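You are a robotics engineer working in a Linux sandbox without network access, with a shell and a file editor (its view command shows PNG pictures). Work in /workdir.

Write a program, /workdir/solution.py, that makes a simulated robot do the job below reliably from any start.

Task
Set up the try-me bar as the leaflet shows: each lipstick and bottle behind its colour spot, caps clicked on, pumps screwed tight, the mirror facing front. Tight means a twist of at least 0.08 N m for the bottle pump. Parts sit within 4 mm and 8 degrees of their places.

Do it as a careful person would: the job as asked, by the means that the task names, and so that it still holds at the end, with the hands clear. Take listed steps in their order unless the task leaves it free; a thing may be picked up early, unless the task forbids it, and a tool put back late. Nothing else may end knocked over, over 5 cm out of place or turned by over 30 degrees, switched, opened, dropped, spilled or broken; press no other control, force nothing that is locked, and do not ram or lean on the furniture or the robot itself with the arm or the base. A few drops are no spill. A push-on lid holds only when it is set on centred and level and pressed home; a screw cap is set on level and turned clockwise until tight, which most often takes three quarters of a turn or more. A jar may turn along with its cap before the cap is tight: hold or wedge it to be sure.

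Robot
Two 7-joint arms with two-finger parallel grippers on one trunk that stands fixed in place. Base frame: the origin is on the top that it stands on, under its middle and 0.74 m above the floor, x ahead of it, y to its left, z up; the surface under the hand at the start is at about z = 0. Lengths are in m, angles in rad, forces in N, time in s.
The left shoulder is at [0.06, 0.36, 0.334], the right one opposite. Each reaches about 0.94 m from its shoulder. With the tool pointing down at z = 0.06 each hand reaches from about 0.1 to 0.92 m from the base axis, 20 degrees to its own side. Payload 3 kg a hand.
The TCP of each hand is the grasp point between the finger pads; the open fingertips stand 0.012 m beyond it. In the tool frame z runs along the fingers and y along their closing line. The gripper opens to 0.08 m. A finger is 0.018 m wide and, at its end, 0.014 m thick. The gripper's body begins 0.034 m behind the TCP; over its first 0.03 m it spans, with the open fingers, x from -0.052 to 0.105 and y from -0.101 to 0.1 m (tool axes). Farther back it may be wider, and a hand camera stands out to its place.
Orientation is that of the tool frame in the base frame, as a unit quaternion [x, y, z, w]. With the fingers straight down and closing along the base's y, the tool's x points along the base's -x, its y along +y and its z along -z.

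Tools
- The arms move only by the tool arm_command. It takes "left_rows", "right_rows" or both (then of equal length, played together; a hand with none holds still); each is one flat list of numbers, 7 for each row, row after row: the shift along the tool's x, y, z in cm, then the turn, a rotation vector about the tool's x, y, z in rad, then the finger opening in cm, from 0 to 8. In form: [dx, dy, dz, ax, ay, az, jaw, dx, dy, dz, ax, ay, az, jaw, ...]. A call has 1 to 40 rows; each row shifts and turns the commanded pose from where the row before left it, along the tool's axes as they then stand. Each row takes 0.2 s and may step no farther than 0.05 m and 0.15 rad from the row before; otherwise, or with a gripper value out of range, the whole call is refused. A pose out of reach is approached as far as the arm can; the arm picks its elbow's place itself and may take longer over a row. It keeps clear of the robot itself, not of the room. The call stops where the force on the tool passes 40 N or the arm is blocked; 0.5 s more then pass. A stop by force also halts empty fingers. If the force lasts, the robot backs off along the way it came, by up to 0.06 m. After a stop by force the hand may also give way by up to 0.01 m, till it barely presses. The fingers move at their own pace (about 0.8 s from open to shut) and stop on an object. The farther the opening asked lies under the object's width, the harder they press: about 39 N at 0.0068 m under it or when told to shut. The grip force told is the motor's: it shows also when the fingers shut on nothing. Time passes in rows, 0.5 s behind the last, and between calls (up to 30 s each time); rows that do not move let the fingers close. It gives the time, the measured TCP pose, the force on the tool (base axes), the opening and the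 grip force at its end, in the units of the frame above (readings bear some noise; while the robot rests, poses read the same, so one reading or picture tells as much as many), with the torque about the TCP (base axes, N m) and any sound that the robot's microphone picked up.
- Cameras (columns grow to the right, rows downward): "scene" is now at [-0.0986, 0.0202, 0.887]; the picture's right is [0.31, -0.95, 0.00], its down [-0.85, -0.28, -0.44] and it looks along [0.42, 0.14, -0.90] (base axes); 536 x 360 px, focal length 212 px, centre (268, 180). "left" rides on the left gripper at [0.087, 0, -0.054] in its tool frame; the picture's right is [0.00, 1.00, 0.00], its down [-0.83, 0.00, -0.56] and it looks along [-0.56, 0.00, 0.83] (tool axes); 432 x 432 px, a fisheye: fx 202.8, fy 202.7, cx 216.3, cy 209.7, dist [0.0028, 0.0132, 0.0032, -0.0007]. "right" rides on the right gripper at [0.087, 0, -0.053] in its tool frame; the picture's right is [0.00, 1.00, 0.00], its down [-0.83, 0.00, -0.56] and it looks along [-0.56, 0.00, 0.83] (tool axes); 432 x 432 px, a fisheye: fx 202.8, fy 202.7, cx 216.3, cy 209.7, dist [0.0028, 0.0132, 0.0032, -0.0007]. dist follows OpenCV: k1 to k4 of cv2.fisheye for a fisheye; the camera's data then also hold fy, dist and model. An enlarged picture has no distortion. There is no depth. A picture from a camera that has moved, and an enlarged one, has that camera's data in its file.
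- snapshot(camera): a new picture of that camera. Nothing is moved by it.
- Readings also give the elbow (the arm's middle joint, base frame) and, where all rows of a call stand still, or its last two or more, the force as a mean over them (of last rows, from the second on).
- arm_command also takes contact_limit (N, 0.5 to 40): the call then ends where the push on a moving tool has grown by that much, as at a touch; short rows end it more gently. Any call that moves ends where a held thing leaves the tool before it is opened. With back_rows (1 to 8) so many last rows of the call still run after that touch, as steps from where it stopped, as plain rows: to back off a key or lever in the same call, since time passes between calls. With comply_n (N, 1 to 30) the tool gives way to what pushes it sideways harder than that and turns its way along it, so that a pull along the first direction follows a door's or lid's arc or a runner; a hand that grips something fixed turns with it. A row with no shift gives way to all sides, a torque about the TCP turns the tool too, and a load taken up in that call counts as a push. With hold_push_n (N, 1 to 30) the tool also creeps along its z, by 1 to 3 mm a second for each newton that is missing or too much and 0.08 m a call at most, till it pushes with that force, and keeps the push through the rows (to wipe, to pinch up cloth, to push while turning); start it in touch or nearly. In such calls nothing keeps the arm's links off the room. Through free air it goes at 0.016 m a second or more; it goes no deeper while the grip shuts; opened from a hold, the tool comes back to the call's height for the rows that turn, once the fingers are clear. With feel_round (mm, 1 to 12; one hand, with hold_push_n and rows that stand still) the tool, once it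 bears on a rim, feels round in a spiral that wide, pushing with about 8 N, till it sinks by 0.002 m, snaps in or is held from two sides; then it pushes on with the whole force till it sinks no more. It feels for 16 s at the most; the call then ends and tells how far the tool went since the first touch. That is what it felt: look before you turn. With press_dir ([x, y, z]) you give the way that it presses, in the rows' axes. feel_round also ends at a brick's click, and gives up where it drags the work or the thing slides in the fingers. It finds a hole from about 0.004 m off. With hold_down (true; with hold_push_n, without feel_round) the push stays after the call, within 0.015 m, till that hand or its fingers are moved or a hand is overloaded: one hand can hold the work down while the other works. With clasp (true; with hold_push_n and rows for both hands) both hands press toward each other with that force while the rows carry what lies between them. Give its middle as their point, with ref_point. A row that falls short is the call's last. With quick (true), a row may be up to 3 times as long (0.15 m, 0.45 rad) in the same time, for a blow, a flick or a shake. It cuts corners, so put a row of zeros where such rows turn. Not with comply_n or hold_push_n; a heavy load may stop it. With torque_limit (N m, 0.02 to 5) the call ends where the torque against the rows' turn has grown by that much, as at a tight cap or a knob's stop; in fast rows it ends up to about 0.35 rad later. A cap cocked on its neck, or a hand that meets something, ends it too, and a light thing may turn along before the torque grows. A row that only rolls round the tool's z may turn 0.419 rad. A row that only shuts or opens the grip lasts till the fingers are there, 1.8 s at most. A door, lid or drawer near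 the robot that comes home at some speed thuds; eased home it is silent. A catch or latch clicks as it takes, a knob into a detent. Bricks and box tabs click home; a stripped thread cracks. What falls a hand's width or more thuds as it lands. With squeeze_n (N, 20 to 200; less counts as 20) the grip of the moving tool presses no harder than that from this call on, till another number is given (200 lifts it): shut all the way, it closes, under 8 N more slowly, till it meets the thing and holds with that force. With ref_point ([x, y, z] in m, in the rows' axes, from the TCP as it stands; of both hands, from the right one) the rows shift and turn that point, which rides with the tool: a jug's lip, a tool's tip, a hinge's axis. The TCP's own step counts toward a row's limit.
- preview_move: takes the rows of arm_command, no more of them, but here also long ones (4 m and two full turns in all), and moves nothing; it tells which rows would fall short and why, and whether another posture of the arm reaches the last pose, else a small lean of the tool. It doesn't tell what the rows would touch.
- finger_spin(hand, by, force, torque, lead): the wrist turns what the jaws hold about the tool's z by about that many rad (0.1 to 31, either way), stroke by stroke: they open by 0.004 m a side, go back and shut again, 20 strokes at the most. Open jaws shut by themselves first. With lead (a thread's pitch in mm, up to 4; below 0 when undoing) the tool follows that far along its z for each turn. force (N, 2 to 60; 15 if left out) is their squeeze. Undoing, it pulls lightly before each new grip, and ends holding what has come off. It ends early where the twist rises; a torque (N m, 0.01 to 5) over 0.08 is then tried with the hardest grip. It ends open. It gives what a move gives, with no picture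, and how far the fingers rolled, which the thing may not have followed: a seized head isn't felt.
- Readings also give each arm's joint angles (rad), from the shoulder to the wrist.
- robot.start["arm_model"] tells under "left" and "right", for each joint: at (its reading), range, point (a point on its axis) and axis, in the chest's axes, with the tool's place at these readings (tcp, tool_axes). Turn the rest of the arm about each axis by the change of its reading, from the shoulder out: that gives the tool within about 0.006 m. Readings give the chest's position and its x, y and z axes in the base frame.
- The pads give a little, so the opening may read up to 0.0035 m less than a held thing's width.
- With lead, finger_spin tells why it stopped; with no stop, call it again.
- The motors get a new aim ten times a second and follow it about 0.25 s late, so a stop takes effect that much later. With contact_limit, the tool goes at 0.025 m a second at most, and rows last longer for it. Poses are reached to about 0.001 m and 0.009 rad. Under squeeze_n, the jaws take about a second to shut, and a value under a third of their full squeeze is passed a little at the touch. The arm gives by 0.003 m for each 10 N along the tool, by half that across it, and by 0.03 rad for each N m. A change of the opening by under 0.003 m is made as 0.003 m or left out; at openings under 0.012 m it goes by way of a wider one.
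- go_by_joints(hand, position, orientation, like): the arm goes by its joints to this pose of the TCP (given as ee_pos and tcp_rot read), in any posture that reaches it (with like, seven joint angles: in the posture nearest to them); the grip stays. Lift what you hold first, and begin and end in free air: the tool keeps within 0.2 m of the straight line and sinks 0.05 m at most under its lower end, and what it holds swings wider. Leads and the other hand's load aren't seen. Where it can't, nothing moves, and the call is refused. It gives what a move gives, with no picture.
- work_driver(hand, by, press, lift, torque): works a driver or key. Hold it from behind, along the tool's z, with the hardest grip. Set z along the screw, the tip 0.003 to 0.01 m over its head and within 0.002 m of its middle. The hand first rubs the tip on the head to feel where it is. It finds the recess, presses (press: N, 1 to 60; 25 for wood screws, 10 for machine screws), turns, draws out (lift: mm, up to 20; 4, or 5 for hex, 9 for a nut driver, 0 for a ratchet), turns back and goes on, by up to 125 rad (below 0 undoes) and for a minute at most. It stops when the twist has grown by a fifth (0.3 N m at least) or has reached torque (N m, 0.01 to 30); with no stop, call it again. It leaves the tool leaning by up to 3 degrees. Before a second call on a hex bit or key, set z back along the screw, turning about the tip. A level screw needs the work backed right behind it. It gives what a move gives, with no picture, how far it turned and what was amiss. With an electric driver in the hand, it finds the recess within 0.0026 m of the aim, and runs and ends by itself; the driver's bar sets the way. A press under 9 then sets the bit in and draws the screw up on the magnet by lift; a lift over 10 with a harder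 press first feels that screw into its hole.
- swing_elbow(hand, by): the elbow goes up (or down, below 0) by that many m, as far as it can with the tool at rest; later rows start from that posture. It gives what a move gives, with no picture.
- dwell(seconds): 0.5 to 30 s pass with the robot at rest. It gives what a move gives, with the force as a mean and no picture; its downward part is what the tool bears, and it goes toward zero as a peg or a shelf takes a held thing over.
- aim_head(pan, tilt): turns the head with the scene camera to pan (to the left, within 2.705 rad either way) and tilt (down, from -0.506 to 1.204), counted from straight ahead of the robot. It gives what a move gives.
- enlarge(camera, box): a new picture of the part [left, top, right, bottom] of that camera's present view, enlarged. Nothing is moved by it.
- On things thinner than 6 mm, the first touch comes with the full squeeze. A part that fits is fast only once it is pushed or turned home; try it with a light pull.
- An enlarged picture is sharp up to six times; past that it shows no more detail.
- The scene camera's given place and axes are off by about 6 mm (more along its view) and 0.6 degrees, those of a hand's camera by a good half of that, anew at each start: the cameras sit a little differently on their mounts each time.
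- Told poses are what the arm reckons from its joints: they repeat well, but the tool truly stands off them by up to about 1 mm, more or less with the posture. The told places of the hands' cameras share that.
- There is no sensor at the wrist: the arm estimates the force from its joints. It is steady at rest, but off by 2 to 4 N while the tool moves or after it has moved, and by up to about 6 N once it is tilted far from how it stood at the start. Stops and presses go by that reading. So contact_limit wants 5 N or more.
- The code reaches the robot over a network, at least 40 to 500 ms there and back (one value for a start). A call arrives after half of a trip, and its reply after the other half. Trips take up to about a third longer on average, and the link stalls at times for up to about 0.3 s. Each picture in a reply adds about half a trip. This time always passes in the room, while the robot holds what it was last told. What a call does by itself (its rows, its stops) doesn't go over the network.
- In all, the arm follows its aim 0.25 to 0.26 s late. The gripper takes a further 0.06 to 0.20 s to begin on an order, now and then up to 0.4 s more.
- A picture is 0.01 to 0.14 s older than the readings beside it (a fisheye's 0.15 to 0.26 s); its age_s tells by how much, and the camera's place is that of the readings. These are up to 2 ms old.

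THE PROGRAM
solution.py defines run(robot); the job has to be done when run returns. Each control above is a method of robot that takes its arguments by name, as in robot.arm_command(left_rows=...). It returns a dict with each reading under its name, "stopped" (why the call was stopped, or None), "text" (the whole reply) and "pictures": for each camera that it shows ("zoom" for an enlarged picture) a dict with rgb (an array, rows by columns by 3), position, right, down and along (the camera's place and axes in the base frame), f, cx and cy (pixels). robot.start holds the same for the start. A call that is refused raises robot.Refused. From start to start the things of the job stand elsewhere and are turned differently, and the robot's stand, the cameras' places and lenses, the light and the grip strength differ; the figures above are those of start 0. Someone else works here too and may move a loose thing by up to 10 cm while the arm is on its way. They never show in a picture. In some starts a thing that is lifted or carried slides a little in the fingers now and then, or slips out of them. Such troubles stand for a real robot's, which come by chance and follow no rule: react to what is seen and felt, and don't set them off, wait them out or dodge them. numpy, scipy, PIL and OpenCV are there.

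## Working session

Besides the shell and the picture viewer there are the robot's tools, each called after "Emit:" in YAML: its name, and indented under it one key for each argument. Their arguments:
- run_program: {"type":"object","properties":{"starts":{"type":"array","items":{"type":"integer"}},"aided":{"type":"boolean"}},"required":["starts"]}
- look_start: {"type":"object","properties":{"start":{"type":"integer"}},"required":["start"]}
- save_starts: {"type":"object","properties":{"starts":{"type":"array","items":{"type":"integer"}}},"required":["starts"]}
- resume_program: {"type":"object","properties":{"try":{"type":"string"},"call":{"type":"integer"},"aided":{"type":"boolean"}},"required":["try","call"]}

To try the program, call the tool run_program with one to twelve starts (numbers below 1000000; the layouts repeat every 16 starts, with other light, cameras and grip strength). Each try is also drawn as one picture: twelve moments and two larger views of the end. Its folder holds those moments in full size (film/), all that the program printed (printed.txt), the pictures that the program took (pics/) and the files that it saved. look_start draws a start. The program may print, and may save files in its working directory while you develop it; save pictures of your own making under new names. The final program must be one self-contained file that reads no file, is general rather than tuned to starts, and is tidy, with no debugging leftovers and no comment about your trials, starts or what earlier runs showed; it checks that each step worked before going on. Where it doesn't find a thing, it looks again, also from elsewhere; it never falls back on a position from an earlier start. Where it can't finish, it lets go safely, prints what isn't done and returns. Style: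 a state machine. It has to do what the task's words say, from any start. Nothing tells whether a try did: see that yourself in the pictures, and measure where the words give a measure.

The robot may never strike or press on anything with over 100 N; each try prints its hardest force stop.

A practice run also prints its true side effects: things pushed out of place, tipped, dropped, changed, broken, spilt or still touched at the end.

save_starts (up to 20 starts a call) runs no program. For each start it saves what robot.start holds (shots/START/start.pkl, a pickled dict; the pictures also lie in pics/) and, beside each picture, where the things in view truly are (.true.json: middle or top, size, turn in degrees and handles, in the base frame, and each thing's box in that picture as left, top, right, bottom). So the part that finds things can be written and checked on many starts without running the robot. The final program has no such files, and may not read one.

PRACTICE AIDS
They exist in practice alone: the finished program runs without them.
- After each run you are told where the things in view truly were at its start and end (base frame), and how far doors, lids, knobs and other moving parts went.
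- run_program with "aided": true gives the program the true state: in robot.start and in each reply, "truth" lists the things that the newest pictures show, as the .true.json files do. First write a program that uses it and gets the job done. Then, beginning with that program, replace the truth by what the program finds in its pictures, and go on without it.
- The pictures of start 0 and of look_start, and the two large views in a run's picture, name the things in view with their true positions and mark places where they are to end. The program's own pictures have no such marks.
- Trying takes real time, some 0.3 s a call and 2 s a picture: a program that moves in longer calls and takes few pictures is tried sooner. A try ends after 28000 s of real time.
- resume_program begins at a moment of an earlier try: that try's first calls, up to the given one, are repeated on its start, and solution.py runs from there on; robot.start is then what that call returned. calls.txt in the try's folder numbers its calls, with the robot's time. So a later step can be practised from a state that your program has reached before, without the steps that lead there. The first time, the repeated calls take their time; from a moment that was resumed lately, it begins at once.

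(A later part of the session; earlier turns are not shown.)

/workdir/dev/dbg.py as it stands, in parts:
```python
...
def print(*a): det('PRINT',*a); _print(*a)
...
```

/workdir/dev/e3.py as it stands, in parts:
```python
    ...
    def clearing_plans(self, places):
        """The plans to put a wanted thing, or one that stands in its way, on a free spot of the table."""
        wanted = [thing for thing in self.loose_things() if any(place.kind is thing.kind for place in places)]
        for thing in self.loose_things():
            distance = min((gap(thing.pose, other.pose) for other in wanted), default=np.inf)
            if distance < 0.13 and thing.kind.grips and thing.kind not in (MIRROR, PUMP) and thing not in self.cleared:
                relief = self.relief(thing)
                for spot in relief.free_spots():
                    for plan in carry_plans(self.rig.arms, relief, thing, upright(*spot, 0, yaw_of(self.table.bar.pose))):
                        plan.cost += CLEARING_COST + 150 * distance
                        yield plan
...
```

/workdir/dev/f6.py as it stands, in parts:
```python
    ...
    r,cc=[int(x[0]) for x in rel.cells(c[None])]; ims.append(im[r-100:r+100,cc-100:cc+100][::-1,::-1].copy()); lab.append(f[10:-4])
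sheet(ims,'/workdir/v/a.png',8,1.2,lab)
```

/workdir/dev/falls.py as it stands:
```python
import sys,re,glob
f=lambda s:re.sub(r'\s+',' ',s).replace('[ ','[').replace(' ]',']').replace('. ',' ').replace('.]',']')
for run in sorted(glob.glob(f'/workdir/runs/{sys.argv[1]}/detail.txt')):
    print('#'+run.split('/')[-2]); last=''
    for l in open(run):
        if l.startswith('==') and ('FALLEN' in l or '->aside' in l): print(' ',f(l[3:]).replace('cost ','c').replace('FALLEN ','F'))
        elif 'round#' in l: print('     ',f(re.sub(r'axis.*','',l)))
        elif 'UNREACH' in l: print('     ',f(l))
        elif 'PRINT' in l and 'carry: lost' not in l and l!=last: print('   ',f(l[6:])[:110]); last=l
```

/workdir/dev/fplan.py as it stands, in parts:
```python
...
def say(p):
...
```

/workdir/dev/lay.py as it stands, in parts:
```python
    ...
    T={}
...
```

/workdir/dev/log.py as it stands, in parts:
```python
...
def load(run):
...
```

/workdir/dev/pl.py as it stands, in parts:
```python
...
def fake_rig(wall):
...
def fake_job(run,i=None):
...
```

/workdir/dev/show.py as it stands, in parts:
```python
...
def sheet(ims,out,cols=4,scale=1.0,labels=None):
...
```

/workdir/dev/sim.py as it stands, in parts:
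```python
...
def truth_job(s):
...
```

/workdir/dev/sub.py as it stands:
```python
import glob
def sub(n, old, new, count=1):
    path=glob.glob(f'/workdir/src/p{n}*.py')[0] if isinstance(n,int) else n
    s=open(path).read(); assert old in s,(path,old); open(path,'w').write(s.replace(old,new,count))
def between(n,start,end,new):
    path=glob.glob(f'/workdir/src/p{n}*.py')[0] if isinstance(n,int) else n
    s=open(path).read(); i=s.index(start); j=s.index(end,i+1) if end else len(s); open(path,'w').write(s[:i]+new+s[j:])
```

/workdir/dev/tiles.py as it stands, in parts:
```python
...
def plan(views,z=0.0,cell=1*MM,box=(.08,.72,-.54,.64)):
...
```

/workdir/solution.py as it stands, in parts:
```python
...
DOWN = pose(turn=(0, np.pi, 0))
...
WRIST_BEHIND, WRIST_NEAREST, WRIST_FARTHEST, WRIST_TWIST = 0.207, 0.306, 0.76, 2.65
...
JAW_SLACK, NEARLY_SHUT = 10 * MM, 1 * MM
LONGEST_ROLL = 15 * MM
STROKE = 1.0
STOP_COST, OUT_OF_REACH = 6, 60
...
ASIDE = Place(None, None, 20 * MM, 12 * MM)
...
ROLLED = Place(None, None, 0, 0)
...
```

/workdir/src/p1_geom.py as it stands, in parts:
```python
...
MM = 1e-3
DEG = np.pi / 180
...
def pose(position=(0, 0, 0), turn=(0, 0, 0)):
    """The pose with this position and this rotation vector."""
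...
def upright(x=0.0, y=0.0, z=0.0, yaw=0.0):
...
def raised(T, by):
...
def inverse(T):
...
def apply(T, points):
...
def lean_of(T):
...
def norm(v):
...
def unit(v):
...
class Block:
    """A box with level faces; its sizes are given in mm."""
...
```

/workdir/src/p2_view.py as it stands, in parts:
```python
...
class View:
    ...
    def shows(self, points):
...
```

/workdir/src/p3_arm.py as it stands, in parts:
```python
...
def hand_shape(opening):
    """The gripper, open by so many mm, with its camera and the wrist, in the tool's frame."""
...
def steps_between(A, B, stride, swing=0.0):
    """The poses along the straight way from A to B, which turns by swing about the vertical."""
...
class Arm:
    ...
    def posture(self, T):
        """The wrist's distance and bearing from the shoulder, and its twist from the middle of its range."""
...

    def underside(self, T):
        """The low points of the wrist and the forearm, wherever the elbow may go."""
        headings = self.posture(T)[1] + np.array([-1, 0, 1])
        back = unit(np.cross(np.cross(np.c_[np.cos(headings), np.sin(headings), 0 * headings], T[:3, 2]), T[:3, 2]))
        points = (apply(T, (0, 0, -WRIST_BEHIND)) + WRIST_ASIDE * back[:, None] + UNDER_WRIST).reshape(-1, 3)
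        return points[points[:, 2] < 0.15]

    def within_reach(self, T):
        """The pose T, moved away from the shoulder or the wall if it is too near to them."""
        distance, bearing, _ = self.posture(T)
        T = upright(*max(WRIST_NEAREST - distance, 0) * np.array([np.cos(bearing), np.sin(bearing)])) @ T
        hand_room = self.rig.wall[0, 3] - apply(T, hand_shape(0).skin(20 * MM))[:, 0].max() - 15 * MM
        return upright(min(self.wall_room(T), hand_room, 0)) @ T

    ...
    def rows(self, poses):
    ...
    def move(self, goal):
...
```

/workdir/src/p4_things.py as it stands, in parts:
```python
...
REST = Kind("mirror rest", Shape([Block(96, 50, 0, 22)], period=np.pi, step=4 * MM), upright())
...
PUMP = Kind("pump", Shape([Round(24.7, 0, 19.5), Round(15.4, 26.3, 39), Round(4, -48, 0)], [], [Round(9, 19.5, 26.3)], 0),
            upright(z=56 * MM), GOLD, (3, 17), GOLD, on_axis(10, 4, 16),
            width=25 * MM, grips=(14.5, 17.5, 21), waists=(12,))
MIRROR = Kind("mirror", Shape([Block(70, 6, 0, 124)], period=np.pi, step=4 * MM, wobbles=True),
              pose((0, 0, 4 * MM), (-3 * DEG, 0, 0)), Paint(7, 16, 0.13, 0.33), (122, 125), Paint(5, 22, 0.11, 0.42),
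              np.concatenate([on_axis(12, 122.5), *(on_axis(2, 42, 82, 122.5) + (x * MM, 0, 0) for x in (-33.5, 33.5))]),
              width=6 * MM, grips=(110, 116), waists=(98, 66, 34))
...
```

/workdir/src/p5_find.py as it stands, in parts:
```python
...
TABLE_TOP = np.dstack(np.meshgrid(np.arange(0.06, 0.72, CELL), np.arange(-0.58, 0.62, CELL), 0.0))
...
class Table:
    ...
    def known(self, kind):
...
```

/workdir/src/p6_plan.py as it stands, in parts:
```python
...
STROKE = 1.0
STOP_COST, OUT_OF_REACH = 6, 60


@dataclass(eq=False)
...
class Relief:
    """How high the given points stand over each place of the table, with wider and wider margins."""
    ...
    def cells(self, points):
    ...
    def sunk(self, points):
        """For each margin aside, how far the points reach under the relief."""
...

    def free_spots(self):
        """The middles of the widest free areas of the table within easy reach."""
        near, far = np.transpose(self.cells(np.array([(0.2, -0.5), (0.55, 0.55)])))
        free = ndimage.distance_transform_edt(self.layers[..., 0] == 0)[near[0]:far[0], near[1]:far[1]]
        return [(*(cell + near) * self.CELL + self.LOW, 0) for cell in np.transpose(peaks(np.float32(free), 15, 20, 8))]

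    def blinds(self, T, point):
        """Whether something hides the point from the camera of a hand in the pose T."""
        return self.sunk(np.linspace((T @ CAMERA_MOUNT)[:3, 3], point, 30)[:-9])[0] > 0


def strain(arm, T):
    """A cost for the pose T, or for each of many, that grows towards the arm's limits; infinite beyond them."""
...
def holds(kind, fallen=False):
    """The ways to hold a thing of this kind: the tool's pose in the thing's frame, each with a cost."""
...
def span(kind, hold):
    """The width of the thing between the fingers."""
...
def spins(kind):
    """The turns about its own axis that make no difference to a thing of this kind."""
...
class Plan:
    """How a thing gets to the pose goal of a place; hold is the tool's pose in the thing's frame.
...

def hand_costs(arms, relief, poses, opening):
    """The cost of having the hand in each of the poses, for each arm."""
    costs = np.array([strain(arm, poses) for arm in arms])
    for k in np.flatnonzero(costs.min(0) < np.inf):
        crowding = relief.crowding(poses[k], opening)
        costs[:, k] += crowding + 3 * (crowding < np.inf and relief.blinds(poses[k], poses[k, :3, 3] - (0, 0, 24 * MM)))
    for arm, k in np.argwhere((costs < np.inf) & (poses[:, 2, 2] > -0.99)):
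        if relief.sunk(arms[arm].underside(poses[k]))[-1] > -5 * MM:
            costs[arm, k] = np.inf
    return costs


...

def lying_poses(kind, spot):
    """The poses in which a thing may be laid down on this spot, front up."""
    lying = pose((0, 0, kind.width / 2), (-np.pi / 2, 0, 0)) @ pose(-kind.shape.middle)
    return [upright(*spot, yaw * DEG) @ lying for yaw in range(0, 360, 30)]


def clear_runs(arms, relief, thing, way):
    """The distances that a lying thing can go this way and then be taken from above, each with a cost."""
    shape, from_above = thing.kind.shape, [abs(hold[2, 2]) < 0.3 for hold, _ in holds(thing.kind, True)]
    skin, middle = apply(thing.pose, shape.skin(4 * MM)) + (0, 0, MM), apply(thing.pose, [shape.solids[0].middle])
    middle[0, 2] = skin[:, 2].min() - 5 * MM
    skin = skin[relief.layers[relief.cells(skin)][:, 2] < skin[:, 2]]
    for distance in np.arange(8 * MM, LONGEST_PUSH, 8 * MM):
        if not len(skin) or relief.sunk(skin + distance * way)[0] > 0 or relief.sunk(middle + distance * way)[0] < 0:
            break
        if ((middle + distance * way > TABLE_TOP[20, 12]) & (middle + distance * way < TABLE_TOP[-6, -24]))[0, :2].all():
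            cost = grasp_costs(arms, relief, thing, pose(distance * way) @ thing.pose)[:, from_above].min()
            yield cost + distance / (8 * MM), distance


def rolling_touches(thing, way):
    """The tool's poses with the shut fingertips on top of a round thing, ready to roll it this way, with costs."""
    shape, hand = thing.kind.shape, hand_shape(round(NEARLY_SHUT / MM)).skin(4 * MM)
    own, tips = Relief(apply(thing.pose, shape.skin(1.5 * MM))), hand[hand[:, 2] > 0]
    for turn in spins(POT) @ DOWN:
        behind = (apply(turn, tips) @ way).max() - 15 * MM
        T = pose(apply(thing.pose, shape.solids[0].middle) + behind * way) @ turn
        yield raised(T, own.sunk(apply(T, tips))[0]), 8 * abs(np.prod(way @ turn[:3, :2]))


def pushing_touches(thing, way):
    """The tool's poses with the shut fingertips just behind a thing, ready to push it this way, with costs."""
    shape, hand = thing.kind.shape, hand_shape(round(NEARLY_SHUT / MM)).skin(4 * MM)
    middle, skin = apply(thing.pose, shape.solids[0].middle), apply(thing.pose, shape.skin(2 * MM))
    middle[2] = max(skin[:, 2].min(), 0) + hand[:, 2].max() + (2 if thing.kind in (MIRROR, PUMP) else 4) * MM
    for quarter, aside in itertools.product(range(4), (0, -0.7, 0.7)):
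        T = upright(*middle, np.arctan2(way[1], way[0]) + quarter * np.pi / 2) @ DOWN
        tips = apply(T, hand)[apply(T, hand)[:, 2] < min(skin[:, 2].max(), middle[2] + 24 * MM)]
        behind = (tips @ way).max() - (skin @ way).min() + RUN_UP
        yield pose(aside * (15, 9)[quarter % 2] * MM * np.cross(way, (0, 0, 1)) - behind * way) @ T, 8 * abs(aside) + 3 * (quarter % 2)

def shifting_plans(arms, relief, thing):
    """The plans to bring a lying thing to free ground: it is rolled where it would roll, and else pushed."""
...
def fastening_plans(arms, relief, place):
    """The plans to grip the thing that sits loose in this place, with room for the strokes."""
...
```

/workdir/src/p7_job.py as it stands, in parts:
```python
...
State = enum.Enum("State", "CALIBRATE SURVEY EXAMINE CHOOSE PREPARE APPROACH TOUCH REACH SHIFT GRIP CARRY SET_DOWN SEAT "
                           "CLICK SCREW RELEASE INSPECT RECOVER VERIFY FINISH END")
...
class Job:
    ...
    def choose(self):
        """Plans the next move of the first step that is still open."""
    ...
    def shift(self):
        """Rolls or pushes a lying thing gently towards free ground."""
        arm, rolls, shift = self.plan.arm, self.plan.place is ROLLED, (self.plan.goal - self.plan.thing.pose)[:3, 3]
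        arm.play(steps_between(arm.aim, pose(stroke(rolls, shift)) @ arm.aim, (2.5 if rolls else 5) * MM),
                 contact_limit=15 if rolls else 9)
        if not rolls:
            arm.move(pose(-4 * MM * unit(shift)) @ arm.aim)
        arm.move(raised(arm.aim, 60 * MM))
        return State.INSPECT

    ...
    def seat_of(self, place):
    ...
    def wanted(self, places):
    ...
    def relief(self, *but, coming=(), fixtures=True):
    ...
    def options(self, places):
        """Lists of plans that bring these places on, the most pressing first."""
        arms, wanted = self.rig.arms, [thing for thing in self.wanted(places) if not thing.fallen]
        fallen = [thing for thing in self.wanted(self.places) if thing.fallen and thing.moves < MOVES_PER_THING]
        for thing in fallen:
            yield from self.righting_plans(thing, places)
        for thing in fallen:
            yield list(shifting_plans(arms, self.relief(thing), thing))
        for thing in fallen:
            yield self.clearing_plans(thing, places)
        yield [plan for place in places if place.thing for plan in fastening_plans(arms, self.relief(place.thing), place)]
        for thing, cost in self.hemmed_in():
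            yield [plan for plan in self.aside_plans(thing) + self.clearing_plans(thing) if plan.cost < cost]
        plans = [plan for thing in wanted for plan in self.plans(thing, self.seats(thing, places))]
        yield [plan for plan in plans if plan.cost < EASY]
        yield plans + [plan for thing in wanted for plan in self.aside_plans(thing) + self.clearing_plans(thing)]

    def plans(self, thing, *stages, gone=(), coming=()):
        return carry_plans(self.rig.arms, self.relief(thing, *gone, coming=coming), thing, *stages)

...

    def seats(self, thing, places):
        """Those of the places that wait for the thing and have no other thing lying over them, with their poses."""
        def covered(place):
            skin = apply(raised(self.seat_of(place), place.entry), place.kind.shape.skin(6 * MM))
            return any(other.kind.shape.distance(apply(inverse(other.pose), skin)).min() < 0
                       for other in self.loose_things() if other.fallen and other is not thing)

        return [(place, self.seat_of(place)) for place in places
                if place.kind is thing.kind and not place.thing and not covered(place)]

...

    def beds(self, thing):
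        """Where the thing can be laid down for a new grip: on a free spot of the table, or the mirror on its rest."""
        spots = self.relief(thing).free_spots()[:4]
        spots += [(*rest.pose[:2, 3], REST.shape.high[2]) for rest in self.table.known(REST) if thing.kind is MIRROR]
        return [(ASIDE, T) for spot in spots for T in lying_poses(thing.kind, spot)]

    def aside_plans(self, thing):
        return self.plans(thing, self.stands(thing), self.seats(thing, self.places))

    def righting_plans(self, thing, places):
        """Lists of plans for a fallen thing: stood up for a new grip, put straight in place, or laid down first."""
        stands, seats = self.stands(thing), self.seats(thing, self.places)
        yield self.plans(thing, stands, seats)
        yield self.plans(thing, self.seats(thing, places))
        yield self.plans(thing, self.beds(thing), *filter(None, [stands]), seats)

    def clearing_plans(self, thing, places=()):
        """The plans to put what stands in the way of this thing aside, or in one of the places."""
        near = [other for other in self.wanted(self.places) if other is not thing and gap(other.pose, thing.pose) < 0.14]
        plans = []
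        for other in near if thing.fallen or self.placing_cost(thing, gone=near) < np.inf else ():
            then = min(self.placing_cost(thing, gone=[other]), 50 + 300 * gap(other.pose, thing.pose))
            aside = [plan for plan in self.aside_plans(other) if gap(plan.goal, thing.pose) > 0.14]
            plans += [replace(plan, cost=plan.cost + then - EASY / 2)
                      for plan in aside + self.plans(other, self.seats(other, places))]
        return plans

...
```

```bash
cd /workdir/dev; cat > t2.py <<'E'
from sim import *
for s in (0,4,8,10,14):
    runs=sorted(r for r in glob.glob(f'/workdir/runs/0*_start{s}/clutter.npy') if r.split('/')[-2][:3]=='021')
    j=fake_job(runs[-1].split('/')[-2]) if runs else truth_job(s)
    print(s,[t.kind.name for t in j.table.things if t.pose is None])
E
python3 t2.py; cat > fp2.py <<'E'
from fplan import *
import re
def cases(pat):
    out=[]
    for d in sorted(glob.glob(f'/workdir/runs/{pat}/detail.txt')):
        run=d.split('/')[-2]; seen=set()
        for m in re.finditer(r'round#(\d+)\+(\d) (.*?) lead .*? like (\S+) at .* lean (\d+)',open(d).read()):
            if float(m[4])>.36 and int(m[5])>7 and (m[3] not in seen or m[3] in('cap','pump')): out.append((run,int(m[1])+int(m[2]),m[3])); seen.add(m[3])
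    return out
def play(c):
    run,i,name=c; j=fake_job(run,i); t0=time.time()
    for p in j.places:
        for t in j.table.known(p.kind):
            if norm((t.pose-j.seat_of(p))[:3,3])<.008: p.thing=t; p.done=True
    o=f'{run[9:]}#{i} {name}: '
    for _ in range(9):
        if not any(t.fallen for t in j.wanted(j.places)): break
        try: j.choose()
        except Setback as x: o+=' NONE'; break
        p=j.plan
        if p is None: break
        o+=' '+say(p)+'|'
        if not p.place.kind: p.thing.moves+=1; p.thing.pose=p.goal
        else: p.place.thing=p.thing; p.place.done=True; p.thing.pose=j.seat_of(p.place)
    print(o,f'{time.time()-t0:.0f}s',flush=True)
if __name__=='__main__':
    import multiprocessing as mp
    cv2.setNumThreads(1); cs=cases(sys.argv[1])
    if len(sys.argv)>2: cs=[c for c in cs if any(a in f'{c[0][9:]}#{c[1]} {c[2]}' for a in sys.argv[2:])]
    mp.Pool(2).map(play,cs,1)
E
timeout 560 python3 fp2.py "024*"
```

```text
0 []
4 ['cap', 'cap']
8 ['cap', 'cap', 'cap', 'cap']
10 ['ruby lipstick']
14 []
32#162 pump:  pum_L82 lean19/16 h12 w25| pumL31 lean48/42 h12 w25| swa_R60 lean17/16 h48 w36| swa*L32 lean32/58 h48 w36| 14s
32#52 swab pot:  swa ROLL[  2 -19]R27 lean0/0 h29 w36| swa ROLL[  2 -19]R22 lean0/0 h29 w36| swa ROLL[  2 -19]R19 lean0/0 h29 w36| swa ROLL[  2 -19]R17 lean0/0 h29 w36| swa_R66 lean0/0 h28 w36| swa*R31 lean48/42 h48 w36| 18s
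32#199 pump:  pumL34 lean44/50 h12 w25| swa_R60 lean17/16 h48 w36| swa*L32 lean32/58 h48 w36| 9s
33#83 mirror:  mir PUSH[-7  0]L18 lean0/0 h62 w70| mir PUSH[ 0 -7]L15 lean0/0 h-15 w70| mir PUSH[ 0 -7]L15 lean0/0 h-15 w70| mir PUSH[-7  0]L26 lean0/0 h52 w6| mir PUSH[ 0 -7]L16 lean0/0 h-15 w70| mir PUSH[ 0 -7]L16 lean0/0 h-15 w70| mir PUSH[ 0 -7]L17 lean0/0 h-15 w70| NONE 59s
34#70 pump:  pumL32 lean43/50 h12 w25| 1s
34#62 pump:  pum ROLL[ 7 -1]R16 lean0/0 h-3 w25| pum ROLL[ 7 -1]R16 lean0/0 h-3 w25| pum ROLL[15 -3]R15 lean0/0 h-3 w25| pum ROLL[ 7 -1]R14 lean0/0 h-3 w25| pum ROLL[ 7 -1]R14 lean0/0 h-3 w25| pum ROLL[19 -4]R14 lean0/0 h-3 w25| pum ROLL[ 7 -1]R11 lean0/0 h-3 w25| pum ROLL[ 7 -1]R11 lean0/0 h-3 w25| pum ROLL[ 7 -1]R11 lean0/0 h-3 w25| 68s
34#171 cap:  cap_L62 lean3/0 h32 w20| cap*L37 lean32/58 h32 w20| 23s
35#79 mirror:  mir PUSH[-2 63]L57 lean0/0 h146 w6| mir_L62 lean16/16 h34 w70| mir*L30 lean48/42 h98 w70| 12s
35#231 cap:  cap_L71 lean2/0 h16 w20| cap*L37 lean32/58 h32 w20| mir PUSH[-2 63]L57 lean0/0 h146 w6| mir_L62 lean16/16 h34 w70| mir*L30 lean48/42 h98 w70| 33s
35#225 cap:  mir PUSH[-2 63]L57 lean0/0 h146 w6| mir_L62 lean16/16 h34 w70| mir*L30 lean48/42 h98 w70| cap ROLL[ 12 -15]R22 lean0/0 h20 w20| cap_L69 lean1/0 h16 w20| cap*L37 lean32/58 h32 w20| 37s
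35#239 cap:  mir PUSH[-2 63]L57 lean0/0 h146 w6| mir_L62 lean16/16 h34 w70| mir*L30 lean48/42 h98 w70| cap ROLL[-7  3]R11 lean0/0 h19 w20| cap ROLL[-7  3]R11 lean0/0 h19 w20| cap_L66 lean4/0 h16 w20| cap*L37 lean32/58 h32 w20| 86s
35#258 cap:  mir PUSH[-2 63]L57 lean0/0 h146 w6| mir_L62 lean16/16 h34 w70| mir*L30 lean48/42 h98 w70| cap ROLL[19  5]R14 lean0/0 h19 w20| cap ROLL[7 2]R12 lean0/0 h19 w20| cap PUSH[ 2 -7]R11 lean0/0 h-16 w20| cap PUSH[ 2 -7]R11 lean0/0 h-16 w20| cap ROLL[7 2]R11 lean0/0 h19 w20| cap PUSH[ 2 -7]R12 lean0/0 h-16 w20| 116s
35#266 cap:  mir PUSH[-2 63]L57 lean0/0 h146 w6| mir_L62 lean16/16 h34 w70| mir*L30 lean48/42 h98 w70| cap ROLL[19  5]R14 lean0/0 h20 w20| cap ROLL[7 2]R12 lean0/0 h20 w20| cap PUSH[ 2 -7]R11 lean0/0 h-15 w20| cap PUSH[ 2 -7]R11 lean0/0 h-15 w20| cap PUSH[ 2 -7]R11 lean0/0 h-15 w20| cap PUSH[ 2 -7]R11 lean0/0 h-15 w20| 121s
35#274 cap:  mir PUSH[-2 63]L57 lean0/0 h146 w6| mir_L62 lean16/16 h34 w70| mir*L30 lean48/42 h98 w70| cap ROLL[18  6]R14 lean0/0 h20 w20| cap ROLL[7 2]R12 lean0/0 h20 w20| cap PUSH[ 2 -7]R11 lean0/0 h-15 w20| cap PUSH[ 2 -7]R11 lean0/0 h-15 w20| cap ROLL[7 2]R11 lean0/0 h20 w20| cap PUSH[ 2 -7]R12 lean0/0 h-15 w20| 120s
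35#280 cap:  mir PUSH[-2 63]L57 lean0/0 h146 w6| mir_L62 lean16/16 h34 w70| mir*L30 lean48/42 h98 w70| cap ROLL[7 2]R11 lean0/0 h20 w20| cap PUSH[ 2 -7]R12 lean0/0 h-15 w20| cap PUSH[ 2 -7]R12 lean0/0 h-15 w20| cap PUSH[ 2 -7]R12 lean0/0 h-15 w20| cap PUSH[ 2 -7]R12 lean0/0 h-15 w20| cap PUSH[ 2 -7]R12 lean0/0 h-15 w20| 148s
35#290 cap:  mir PUSH[-2 63]L57 lean0/0 h146 w6| mir_L62 lean16/16 h34 w70| mir*L30 lean48/42 h98 w70| cap ROLL[7 2]R12 lean0/0 h20 w20| cap PUSH[ 2 -7]R11 lean0/0 h-15 w20| cap PUSH[ 2 -7]R11 lean0/0 h-15 w20| cap PUSH[ 2 -7]R11 lean0/0 h-15 w20| cap PUSH[ 2 -7]R11 lean0/0 h-15 w20| cap PUSH[ 2 -7]R12 lean0/0 h-15 w20| 149s
36#45 pecan bottle:  swa*R75 lean0/0 h51 w36| pec_L60 lean16/16 h46 w36| pec*L31 lean48/42 h46 w36| 7s
```

```bash
cd /workdir/dev; cat > fk.py <<'E'
from pl import *
AM=pickle.load(open(sorted(glob.glob('/workdir/shots/*/start.pkl'))[0],'rb'))['arm_model']
def fk(side,q):
    m=AM[side]; T=pose((0,0,.3338)); out=[]
    for p,ax,at,a in zip(m['point'],m['axis'],m['at'],q):
        p=np.array(p); out.append((apply(T,p),T[:3,:3]@ax))
        T=T@pose(p)@pose(turn=np.array(ax)*(a-at))@pose(-p)
    return out
if __name__=='__main__':
    A=dict(zip(('left','right'),fake_rig(upright(.69)).arms)); rows=[]
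    for d in sorted(glob.glob('/workdir/runs/02[1-4]*/detail.txt')):
        run=d.split('/')[-2]
        for e in load(run):
            if e['tag'] in('grip','seat/measure_load') and lean_of(e['tool']@DOWN)>30*DEG:
                a=A[e['hand']]; T=e['tool']; q=e['readings'][a.side+'_joint angles']; o=fk(a.side,q)
                dist,b,_=a.posture(T); z=T[:3,2]; out=z[:2]@(np.cos(b),np.sin(b)); side=z[:2]@(-np.sin(b),np.cos(b))
                P=apply(T,(0,0,-.207)); hs=b+np.array([-1,0,1]); back=unit(np.cross(np.cross(np.c_[np.cos(hs),np.sin(hs),0*hs],z),z))
                rows.append((round(out,2),round(side,2),round(dist,2),round((o[5][0]-P)[2]/.088,2),round(back[:,2].min(),2),round(back[1,2],2),round(q[2],1),round(q[4],1),round(q[5],1)))
    print('out side dist | uz true, min, mid | q3 q5 q6')
    for r in sorted(set(rows)): print(*r,end=' ; ')
E
python3 fk.py; cd ..; python3 dev/falls.py "024_start34" | grep "t=" | cut -c1-150
```

```text
out side dist | uz true, min, mid | q3 q5 q6
-0.74 0.08 0.32 0.74 0.23 0.73 -0.2 -0.0 0.9 ; -0.74 0.08 0.32 0.74 0.23 0.73 0.2 -0.2 0.9 ; -0.74 0.09 0.32 0.74 0.23 0.73 0.2 -0.2 0.9 ; -0.7 -0.25 0.68 0.71 0.11 0.65 0.0 -0.3 1.7 ; -0.69 0.29 0.64 0.72 0.09 0.63 0.1 -0.3 1.6 ; -0.66 0.1 0.59 0.66 0.21 0.66 0.1 -0.1 1.5 ; -0.65 -0.18 0.52 0.67 0.15 0.63 -0.2 0.2 1.4 ; -0.63 0.22 0.38 0.67 0.12 0.61 -0.0 0.3 0.9 ; -0.59 -0.08 0.29 0.59 0.2 0.58 0.2 0.1 0.7 ; -0.59 -0.01 0.3 0.58 0.27 0.59 0.0 0.0 1.0 ; -0.59 0.01 0.31 0.58 0.26 0.59 -0.2 0.0 0.7 ; -0.58 -0.1 0.44 0.58 0.19 0.57 -0.1 -0.1 0.9 ; -0.57 -0.12 0.32 0.59 0.17 0.56 0.0 0.2 0.7 ; -0.57 -0.12 0.32 0.59 0.17 0.57 0.0 0.2 0.7 ; -0.56 -0.17 0.48 0.58 0.13 0.55 0.0 -0.2 1.1 ; -0.52 -0.53 0.43 0.69 -0.11 0.41 0.1 -0.6 1.2 ; -0.52 -0.27 0.31 0.58 0.04 0.49 0.1 0.5 0.7 ; -0.52 -0.26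 0.31 0.58 0.05 0.5 -0.3 0.6 0.7 ; -0.51 -0.29 0.35 0.58 0.03 0.48 -0.2 -0.4 0.8 ; -0.5 0.31 0.39 0.57 0.01 0.47 -0.2 -0.4 1.0 ; -0.49 -0.62 0.61 0.74 -0.16 0.34 -0.3 0.9 1.4 ; -0.49 -0.31 0.41 0.56 0.0 0.46 -0.0 -0.5 0.9 ; -0.4 -0.55 0.6 0.63 -0.19 0.32 -0.1 0.8 1.1 ; -0.4 0.63 0.39 0.72 -0.22 0.29 0.0 1.0 0.9 ; -0.39 0.63 0.38 0.72 -0.22 0.29 0.1 1.0 0.9 ; -0.38 -0.64 0.58 0.65 -0.23 0.28 -0.1 0.8 1.2 ; -0.38 0.57 0.57 0.66 -0.21 0.3 -0.8 1.1 1.4 ; -0.38 0.58 0.57 0.63 -0.21 0.3 -0.2 0.9 1.1 ; -0.38 0.58 0.57 0.65 -0.21 0.3 -0.2 0.9 1.1 ; -0.37 0.58 0.56 0.64 -0.22 0.29 -0.2 0.9 1.1 ; -0.37 0.58 0.56 0.66 -0.22 0.29 -0.8 1.2 1.4 ; -0.36 -0.77 0.42 0.83 -0.27 0.21 2.3 1.3 1.5 ; -0.35 -0.77 0.42 0.83 -0.27 0.2 2.3 1.3 1.5 ; -0.35 0.47 0.57 0.47 -0.17 0.3 0.2 0.5 1.2 ; -0.32 -0.41 0.52 0.49 -0.15 0.29 -0.2 0.8 0.9 ; -0.3 -0.8 0.48 0.81 -0.31 0.16 -0.7 1.4 1.5 ; -0.29 -0.8 0.48 0.79 -0.32 0.16 -0.3 1.2 1.3 ; -0.29 -0.8 0.48 0.81 -0.31 0.16 -0.6 1.3 1.4 ; -0.28 -0.8 0.47 0.81 -0.33 0.15 2.1 1.5 1.7 ; -0.28 0.52 0.3 0.53 -0.24 0.23 -0.3 -0.9 0.8 ; -0.27 -0.5 0.5 0.5 -0.23 0.23 -0.1 -0.8 0.8 ; -0.26 -0.46 0.33 0.52 -0.21 0.23 -0.6 1.3 0.8 ; -0.25 -0.7 0.36 0.73 -0.34 0.18 0.0 1.2 0.9 ; -0.25 0.7 0.35 0.73 -0.34 0.17 0.0 1.3 0.9 ; -0.24 -0.7 0.49 0.62 -0.35 0.16 0.1 -1.0 1.1 ; -0.24 0.48 0.51 0.48 -0.24 0.21 -0.3 0.9 0.9 ; -0.23 -0.54 0.53 0.47 -0.28 0.19 -0.0 0.8 0.9 ; -0.23 0.48 0.51 0.49 -0.25 0.2 -0.4 1.0 0.9 ; -0.22 0.48 0.52 0.46 -0.25 0.19 -0.4 0.9 0.9 ; -0.22 0.48 0.52 0.48 -0.25 0.19 -0.4 1.0 0.9 ; -0.21 -0.82 0.54 0.75 -0.37 0.12 -0.3 1.2 1.3 ; -0.18 -0.72 0.35 0.73 -0.4 0.12 -0.3 1.4 0.9 ; -0.14 -0.67 0.32 0.67 -0.41 0.1 0.1 -1.4 0.8 ; -0.08 -0.72 0.44 0.66 -0.47 0.05 0.0 -1.3 0.9 ; -0.08 -0.72 0.44 0.68 -0.47 0.06 -0.0 -1.3 0.8 ; -0.08 -0.71 0.44 0.66 -0.46 0.06 0.1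 -1.3 0.8 ; -0.08 -0.7 0.44 0.64 -0.47 0.05 0.1 -1.3 0.9 ; -0.04 -0.85 0.47 0.78 -0.5 0.02 0.6 -1.6 1.3 ; -0.04 0.76 0.42 0.71 -0.51 0.03 -0.1 -1.4 0.8 ; -0.02 0.53 0.74 0.26 -0.41 0.01 0.2 -0.9 1.0 ; 0.02 0.59 0.5 0.42 -0.47 -0.01 -0.1 -1.1 0.7 ; 0.04 -0.53 0.49 0.38 -0.45 -0.04 -0.1 -1.1 0.6 ; 0.14 -0.53 0.32 0.14 -0.52 -0.12 2.2 -0.3 -0.3 ; 0.14 0.57 0.41 0.45 -0.54 -0.11 0.1 -1.4 0.6 ; 0.14 0.73 0.45 0.63 -0.64 -0.09 0.2 -1.5 0.8 ; 0.15 -0.54 0.32 0.54 -0.52 -0.13 0.3 -1.9 0.6 ; 0.15 -0.53 0.32 0.09 -0.52 -0.12 2.0 -0.3 -0.2 ; 0.17 -0.83 0.41 0.8 -0.69 -0.09 -0.6 -1.6 0.7 ; 0.17 0.57 0.44 0.44 -0.56 -0.14 0.2 -1.4 0.6 ; 0.2 0.82 0.33 0.78 -0.71 -0.11 -0.4 1.8 1.0 ; 0.2 0.82 0.33 0.79 -0.71 -0.11 0.4 1.7 0.9 ; 0.2 0.82 0.42 0.37 -0.71 -0.11 -1.2 -0.4 0.0 ; 0.21 -0.74 0.55 0.37 -0.69 -0.14 -0.9 -0.9 0.5 ; 0.22 -0.48 0.43 0.42 -0.52 -0.19 -0.4 1.7 0.6 ; 0.22 0.71 0.45 0.6 -0.68 -0.15 0.3 -1.6 0.8 ; 0.23 -0.54 0.51 0.33 -0.57 -0.19 0.0 -1.3 0.6 ; 0.24 -0.47 0.39 0.45 -0.53 -0.21 -0.5 1.8 0.6 ; 0.3 -0.7 0.32 -0.02 -0.74 -0.2 -1.6 0.2 -0.1 ; 0.33 0.41 0.36 0.04 -0.53 -0.3 2.2 -0.5 -0.4 ; 0.34 0.69 0.47 0.54 -0.76 -0.23 0.0 1.6 0.7 ; 0.36 0.42 0.43 -0.06 -0.55 -0.32 2.3 -0.4 -0.3 ; 0.36 0.43 0.43 -0.05 -0.55 -0.32 2.3 -0.4 -0.3 ; 0.37 -0.76 0.46 0.38 -0.83 -0.21 1.4 -2.5 1.8 ; 0.41 -0.74 0.37 0.03 -0.84 -0.24 -1.1 0.1 -0.3 ; 0.41 -0.65 0.52 0.33 -0.76 -0.29 -1.1 -1.0 0.1 ; 0.42 -0.74 0.36 0.01 -0.84 -0.24 -1.1 0.1 -0.4 ; 0.42 -0.64 0.51 0.16 -0.77 -0.3 -1.2 -0.7 0.0 ; 0.44 -0.63 0.45 0.01 -0.76 -0.31 -1.3 -0.4 -0.1 ; 0.44 -0.63 0.45 0.38 -0.77 -0.31 -1.4 -1.0 -0.1 ; 0.44 0.63 0.39 0.59 -0.77 -0.31 -0.2 1.8 0.6 ; 0.49 -0.25 0.48 0.26 -0.47 -0.47 0.6 -2.1 0.5 ;   t=252.7 swab pot->aside right c14.6 h51 tilt-0 w36 at [509 -233] cpu 4.8 
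  t=572.3 pump->bed left c60.0 h12 tilt-74 w25 at [324 -129] cpu 4.8 F118 lean 12/16 to [548 552 13] 
  t=682.7 pump->pump of the buff bottle left c27.8 h12 tilt-50 w25 at [542 554] cpu 1.2 F93 lean 43/50 to [411 142 72] 
  t=1885.5 cap->cap of the petal lipstick right c54.8 h16 tilt-50 w20 at [251 47] cpu 8.2 F93 lean 43/50 to [338 -0 52] 
  t=1922.3 cap->cap of the ruby lipstick right c56.5 h16 tilt-50 w20 at [251 47] cpu 7.9 F93 lean 43/50 to [343 132 52] 
  t=1922.3 cap->cap of the ruby lipstick right c73.6 h32 tilt-58 w20 at [251 47] cpu 7.3 F93 lean 35/58 to [343 132 52] 
```

```bash
cd /workdir/dev; cat > ed5.py <<'E'
from sub import *
between(3,'    def underside','    def within_reach','''    def underside(self, T):
        """The low points of the wrist and the forearm, which hang the lower the more the fingers point outward."""
        bearing, along = self.posture(T)[1], T[:3, 2]
        out = np.array([np.cos(bearing), np.sin(bearing), 0])
        sag = 0.1 * norm(along[:2]) * np.clip(0.35 + along @ out / 0.3, -0.5, 1)
        back = unit((out @ along) * along - out) * (1, 1, 0)
        points = apply(T, (0, 0, -WRIST_BEHIND)) + WRIST_ASIDE * back - (0, 0, sag) + UNDER_WRIST
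        return points[points[:, 2] < 0.15]

''')
between(6,'    def free_spots','    def blinds','''    def free_spots(self):
        """Places within easy reach that have much free table round them, well apart from each other."""
        places = TABLE_TOP[16:-13:2, 28:99:2].reshape(-1, 3)
        room = self.CELL * ndimage.distance_transform_edt(self.layers[..., 0] == 0)[self.cells(places)]
        while room.max() > 40 * MM:
            yield places[room.argmax()]
            room *= norm(places - places[room.argmax()]) > 0.13

''')
sub(7,'spots = self.relief(thing).free_spots()[:4]','spots = list(self.relief(thing).free_spots())')
E
python3 ed5.py; cat > spots.py <<'E'
from pl import *
ims=[]
for run,i in eval(sys.argv[1]):
    j=fake_job(run,i); r=j.relief(); im=cv2.cvtColor(np.uint8(255-(r.layers[...,0]>0)*60-r.layers[...,0].clip(0,.15)/.15*180),cv2.COLOR_GRAY2BGR)
    for k,s in enumerate(r.free_spots()):
        c=r.cells(np.array([s])); cv2.putText(im,str(k),(int(c[1][0])-5,int(c[0][0])+5),0,.5,(255,0,0),2)
    ims.append(im[40:420,60:740][::-1,::-1])
sheet(ims,'/workdir/v/a.png',2,1,[str(x) for x in eval(sys.argv[1])])
E
python3 spots.py "[('024_start33',83),('024_start34',62),('024_start35',258),('021_start0',None)]"
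```

```text
(no output)
```

View /workdir/v/a.png

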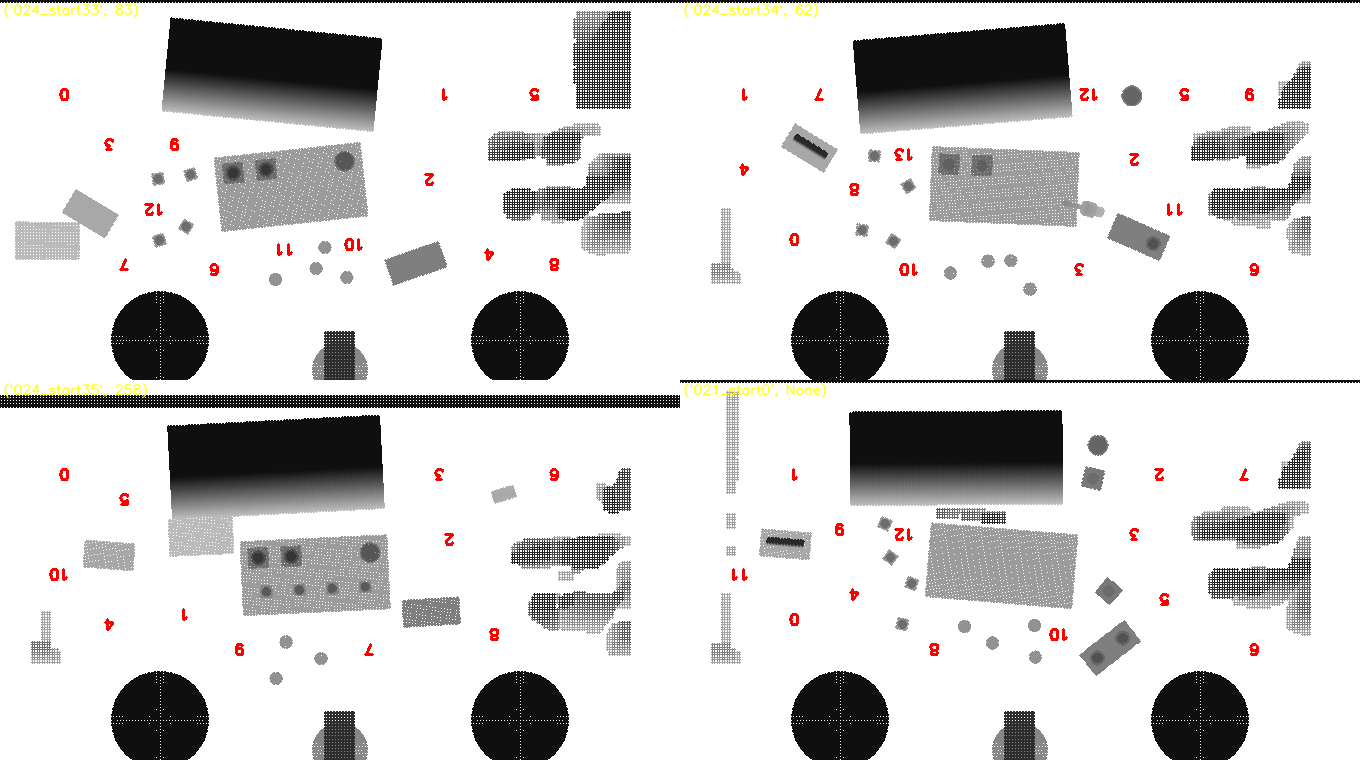

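```bash
cd /workdir/dev; cat > ed6.py <<'E'
from sub import *
between(6,'def hand_costs',None,'''def lying_poses(kind, spot):
    """The poses in which a thing may be laid down on this spot, front up."""
    lying = pose((0, 0, kind.width / 2), (-np.pi / 2, 0, 0)) @ pose(-kind.shape.middle)
    return [upright(*spot, yaw * DEG) @ lying for yaw in range(0, 360, 30)]


def rolling_touches(thing, way):
    """The tool's poses with the shut fingertips on top of a round thing, ready to roll it this way, with costs."""
    shape, hand = thing.kind.shape, hand_shape(round(NEARLY_SHUT / MM)).skin(4 * MM)
    own, tips = Relief(apply(thing.pose, shape.skin(1.5 * MM))), hand[hand[:, 2] > 0]
    for turn in spins(thing.kind) @ DOWN:
        ahead = (apply(turn, tips) @ way).max() - 15 * MM
        T = pose(apply(thing.pose, shape.solids[0].middle) + ahead * way) @ turn
        yield raised(T, own.sunk(apply(T, tips))[0]), 8 * abs(np.prod(way @ turn[:3, :2]))


def pushing_touches(thing, way):
    """The tool's poses with the shut fingertips just behind a thing, ready to push it this way, with costs."""
    shape, hand = thing.kind.shape, hand_shape(round(NEARLY_SHUT / MM)).skin(4 * MM)
    middle, skin = apply(thing.pose, shape.solids[0].middle), apply(thing.pose, shape.skin(2 * MM))
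    middle[2] = max(skin[:, 2].min(), 0) + hand[:, 2].max() + (2 if thing.kind in (MIRROR, PUMP) else 4) * MM
    for (yaw, half), aside in itertools.product(((0, 15), (90, 9), (180, 15), (270, 9)), (0, -0.7, 0.7)):
        T = upright(*middle, np.arctan2(way[1], way[0])) @ upright(y=aside * half * MM, yaw=yaw * DEG) @ DOWN
        points = apply(T, hand)
        tips = points[points[:, 2] < min(skin[:, 2].max(), middle[2] + 24 * MM)]
        yield pose(((skin @ way).min() - (tips @ way).max() - RUN_UP) * way) @ T, 8 * abs(aside) + 45 / half


def stroke(place, shift):
    """How the fingertips move to roll or to push a thing on by this shift."""
    return 1.5 * shift - (0, 0, MM) if place is ROLLED else shift + RUN_UP * unit(shift)


class Planner:
    """Plans what the arms can do with a thing, among the others that the relief shows."""

    def __init__(self, arms, relief, thing):
        self.arms, self.relief, self.thing = arms, relief, thing
        self.spins, self.holds, self.costs = spins(thing.kind), holds(thing.kind, thing.fallen), {}
        self.from_above = [abs(hold[2, 2]) < 0.3 for hold, _ in self.holds]

    def hand_costs(self, poses, opening):
        """The cost of having the hand in each of the poses, for each arm."""
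        costs = np.array([strain(arm, poses) for arm in self.arms])
        for k in np.flatnonzero(costs.min(0) < np.inf):
            crowding = self.relief.crowding(poses[k], opening)
            costs[:, k] += crowding + 3 * (crowding < np.inf and self.relief.blinds(poses[k], poses[k, :3, 3] - (0, 0, 24 * MM)))
        for arm, k in np.argwhere((costs < np.inf) & (poses[:, 2, 2] > -0.99)):
            if self.relief.sunk(self.arms[arm].underside(poses[k]))[-1] > -5 * MM:
                costs[arm, k] = np.inf
        return costs

    def grasp_costs(self, T):
        """The cost of having the open hand round the thing in the pose T, for each arm, hold and spin."""
        if T.tobytes() not in self.costs:
            self.costs[T.tobytes()] = np.stack(
                [awkward / 2 + self.hand_costs(T @ self.spins @ hold, span(self.thing.kind, hold) + JAW_SLACK)
                 for hold, awkward in self.holds], 1)
        return self.costs[T.tobytes()]

    def carries(self, *stages):
        """The plans to bring the thing on by way of one stop, a place and a pose, of each stage. Each plan is for
        the first move and bears the cost of all. At the last stop the camera is best kept in front."""
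        taking, onward = self.grasp_costs(self.thing.pose), None
        if taking.min() == np.inf or not all(stages):
            return []
        for stage in stages[::-1]:
            giving = np.array([self.grasp_costs(raised(T, place.loose)) for place, T in stage])
            if onward is None:
                giving += [2 * (1 + (self.spins @ hold)[:, 1, 0]) for hold, _ in self.holds]
            else:
                giving += STOP_COST + (giving + onward).min((1, 2, 3), keepdims=True)
            onward = giving.min((0, 3), keepdims=True)
        costs, plans = taking.min(-1) + giving.min(-1), []
        for stop, arm, way in np.argwhere(costs < np.inf):
            (place, goal), (hold, _) = stages[0][stop], self.holds[way]
            taken, given = self.spins[[taking[arm, way].argmin(), giving[stop, arm, way].argmin()]]
            plans.append(Plan(costs[stop, arm, way], self.arms[arm], self.thing, taken @ hold, place,
                              goal @ given @ inverse(taken)))
        return plans

    def beds(self, *more):
        """The stops at which the thing can be laid down: on the free spots of the table, and on these."""
        skin = self.thing.kind.shape.skin(6 * MM)
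        return [(ASIDE, T) for spot in (*self.relief.free_spots(), *more) for T in lying_poses(self.thing.kind, spot)
                if self.relief.sunk(apply(T, skin))[-2] < 2 * MM]

    def clear_runs(self, way):
        """The distances that the lying thing can go this way and then be taken from above, each after its cost."""
        shape, T, relief = self.thing.kind.shape, self.thing.pose, self.relief
        skin, under = apply(T, shape.skin(4 * MM)) + (0, 0, MM), apply(T, [shape.solids[0].middle])
        under[0, 2] = skin[:, 2].min() - 5 * MM
        skin = skin[relief.layers[relief.cells(skin)][:, 2] < skin[:, 2]]
        for distance in np.arange(8 * MM, LONGEST_PUSH, 8 * MM):
            if not len(skin) or relief.sunk(skin + distance * way)[0] > 0 or relief.sunk(under + distance * way)[0] < 0:
                break
            if WORK_AREA.distance(under + distance * way) <= max(WORK_AREA.distance(under), 0):
                yield self.grasp_costs(pose(distance * way) @ T)[:, self.from_above].min() + distance / (8 * MM), distance

    def shifts(self):
        """The plans to bring a lying thing that the fingers cannot get round to free ground."""
        T = self.thing.pose
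        if np.sin(lean_of(T)) < 0.5 or self.grasp_costs(T)[:, self.from_above].min() < np.inf:
            return
        for quarter in range(4):
            way = apply(upright(yaw=quarter * np.pi / 2), unit(T[:3, 2] * (1, 1, 0)))
            cost, distance = min(self.clear_runs(way), default=(np.inf, 0))
            place, touches = PUSHED, pushing_touches
            if quarter % 2 and not self.thing.kind.shape.period:
                place, touches, distance = ROLLED, rolling_touches, min(distance, LONGEST_ROLL)
            for touch, awkward in touches(self.thing, way) if cost < np.inf else ():
                track = [touch, *steps_between(touch, pose(stroke(place, distance * way)) @ touch, 15 * MM)]
                costs = cost + awkward + self.hand_costs(np.array(track), NEARLY_SHUT).max(1)
                yield from (Plan(total, arm, self.thing, inverse(T) @ touch, place, pose(distance * way) @ T)
                            for arm, total in zip(self.arms, costs) if total < np.inf)

    def fastenings(self, place):
        """The plans to grip the thing, which sits loose in this place, with room for the strokes."""
        (hold, _), thing = self.holds[0], self.thing
        sweep = np.array([upright(yaw=-share * STROKE) @ hold for share in np.linspace(-0.2, 1.6, 7)])
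        for spin in self.spins:
            costs = self.hand_costs(thing.pose @ spin @ sweep, place.kind.width + JAW_SLACK).mean(1)
            yield from (Plan(cost, arm, thing, spin @ hold, place) for arm, cost in zip(self.arms, costs) if cost < np.inf)
''')
sub(6,'''        places = TABLE_TOP[16:-13:2, 28:99:2].reshape(-1, 3)
''','''        places = TABLE_TOP[WORK_AREA.distance(TABLE_TOP) < -20 * MM]
''')
sub(6,'STOP_COST, OUT_OF_REACH = 6, 60\n','STOP_COST, OUT_OF_REACH = 6, 60\nWORK_AREA = Block(396, 1076, -100, 100, x=375, y=15)\n')
sub(7,'''            yield list(shifting_plans(arms, self.relief(thing), thing))''','''            yield list(self.planner(thing).shifts())''')
sub(7,'''arms, wanted = self.rig.arms, [thing''','''wanted = [thing''')
sub(7,'''fastening_plans(arms, self.relief(place.thing), place)''','''self.planner(place.thing).fastenings(place)''')
sub(7,'''plan in self.plans(thing, self.seats(thing, places))]''','''plan in self.planner(thing).carries(self.seats(thing, places))]''')
between(7,'    def plans(self','    def seats(','''    def planner(self, thing, gone=(), coming=()):
        return Planner(self.rig.arms, self.relief(thing, *gone, coming=coming), thing)

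    def placing_cost(self, thing, **changes):
        plans = self.planner(thing, **changes).carries(self.seats(thing, self.places))
        return min((plan.cost for plan in plans), default=np.inf)

''')
between(7,'    def beds(self','    def clearing_plans','''    def aside_plans(self, thing):
        return self.planner(thing).carries(self.stands(thing), self.seats(thing, self.places))

    def righting_plans(self, thing, places):
        """Lists of plans for a fallen thing: it is stood up for a new grip or put straight in place, at once
        or after it has been laid down another way round, on the table or, if it is the mirror, on its rest."""
        planner, stands = self.planner(thing), self.stands(thing)
        beds = planner.beds(*((*rest.pose[:2, 3], REST.shape.high[2]) for rest in self.table.known(REST) if thing.kind is MIRROR))
        for stops in range(3):
            yield planner.carries(*[beds] * stops, stands, self.seats(thing, self.places))
            yield planner.carries(*[beds] * stops, self.seats(thing, places))

''')
sub(7,'''aside + self.plans(other, self.seats(other, places))]''','''aside + self.planner(other).carries(self.seats(other, places))]''')
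between(7,'        arm, rolls, shift =','        arm.move(raised(arm.aim, 60 * MM))\n        return State.INSPECT','''        arm, place, shift = self.plan.arm, self.plan.place, (self.plan.goal - self.plan.thing.pose)[:3, 3]
        arm.play(steps_between(arm.aim, pose(stroke(place, shift)) @ arm.aim, max(2.5 * MM, norm(shift) / 35)),
                 contact_limit=15 if place is ROLLED else 9)
        if place is PUSHED:
            arm.move(pose(-4 * MM * unit(shift)) @ arm.aim)
''')
E
python3 ed6.py; (timeout 570 python3 fp2.py "024*" 33#83 34#62 35#258 35#79 36# 38# 39# 40# 42#)
```

```text
34#62 pump:  pum_L60 lean12/16 h12 w25| pumL28 lean40/50 h12 w25| 11s
33#83 mirror:  NONE 12s
35#79 mirror:  mir PUSH[-2 63]L59 lean0/0 h146 w6| mir_L62 lean16/16 h34 w70| mir*L30 lean48/42 h98 w70| 13s
36#45 pecan bottle:  swa*R75 lean0/0 h51 w36| pec_L60 lean16/16 h46 w36| pec*L31 lean32/58 h46 w36| 10s
36#170 mirror:  mir_L92 lean7/16 h34 w70| mir*L35 lean56/34 h66 w70| 9s
36#229 ruby lipstick:  rub*L44 lean32/58 h31 w20| 2s
35#258 cap:  mir PUSH[-2 63]L59 lean0/0 h146 w6| mir_L62 lean16/16 h34 w70| mir*L30 lean48/42 h98 w70| cap ROLL[19  5]R14 lean0/0 h19 w20| cap_R64 lean3/0 h32 w20| cap*L38 lean32/58 h32 w20| 47s
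36#282 plum lipstick:  plu_L65 lean17/16 h31 w20| plu*L37 lean32/58 h31 w20| 12s
36#357 cap:  cap_R68 lean2/0 h32 w20| cap*L40 lean32/58 h32 w20| 38s
38#134 cap:  cap_L62 lean14/16 h32 w20| cap*L36 lean32/58 h32 w20| 39s
38#142 cap:  cap*L39 lean34/58 h32 w20| 10s
38#181 cap:  cap*L36 lean33/58 h32 w20| 9s
39#81 pump:  pumR35 lean43/50 h12 w25| 1s
38#173 cap:  cap_L67 lean1/0 h16 w20| cap*L37 lean32/58 h32 w20| 37s
40#67 swab pot:  swa ROLL[ -2 -19]R23 lean0/0 h29 w36| swa ROLL[ -2 -19]R17 lean0/0 h29 w36| swa ROLL[ -2 -19]R15 lean0/0 h29 w36| swa_L85 lean16/16 h28 w36| swa*L31 lean32/58 h48 w36| 19s
40#209 cap:  cap_L64 lean18/16 h32 w20| cap*L36 lean32/58 h32 w20| 37s
40#221 cap:  cap_L66 lean2/0 h16 w20| cap*L36 lean32/58 h32 w20| 36s
42#79 ruby lipstick:  corL60 lean12/12 h41 w20| pluR7 lean0/0 h41 w20| NONE 7s
42#83 petal lipstick:  corL60 lean12/12 h41 w20| pluR7 lean0/0 h41 w20| NONE 16s
42#133 mirror:  pet PUSH[-15  -1]R48 lean0/0 h-22 w20| pet_L71 lean32/32 h31 w20| pet*L35 lean32/58 h31 w20| NONE 33s
```

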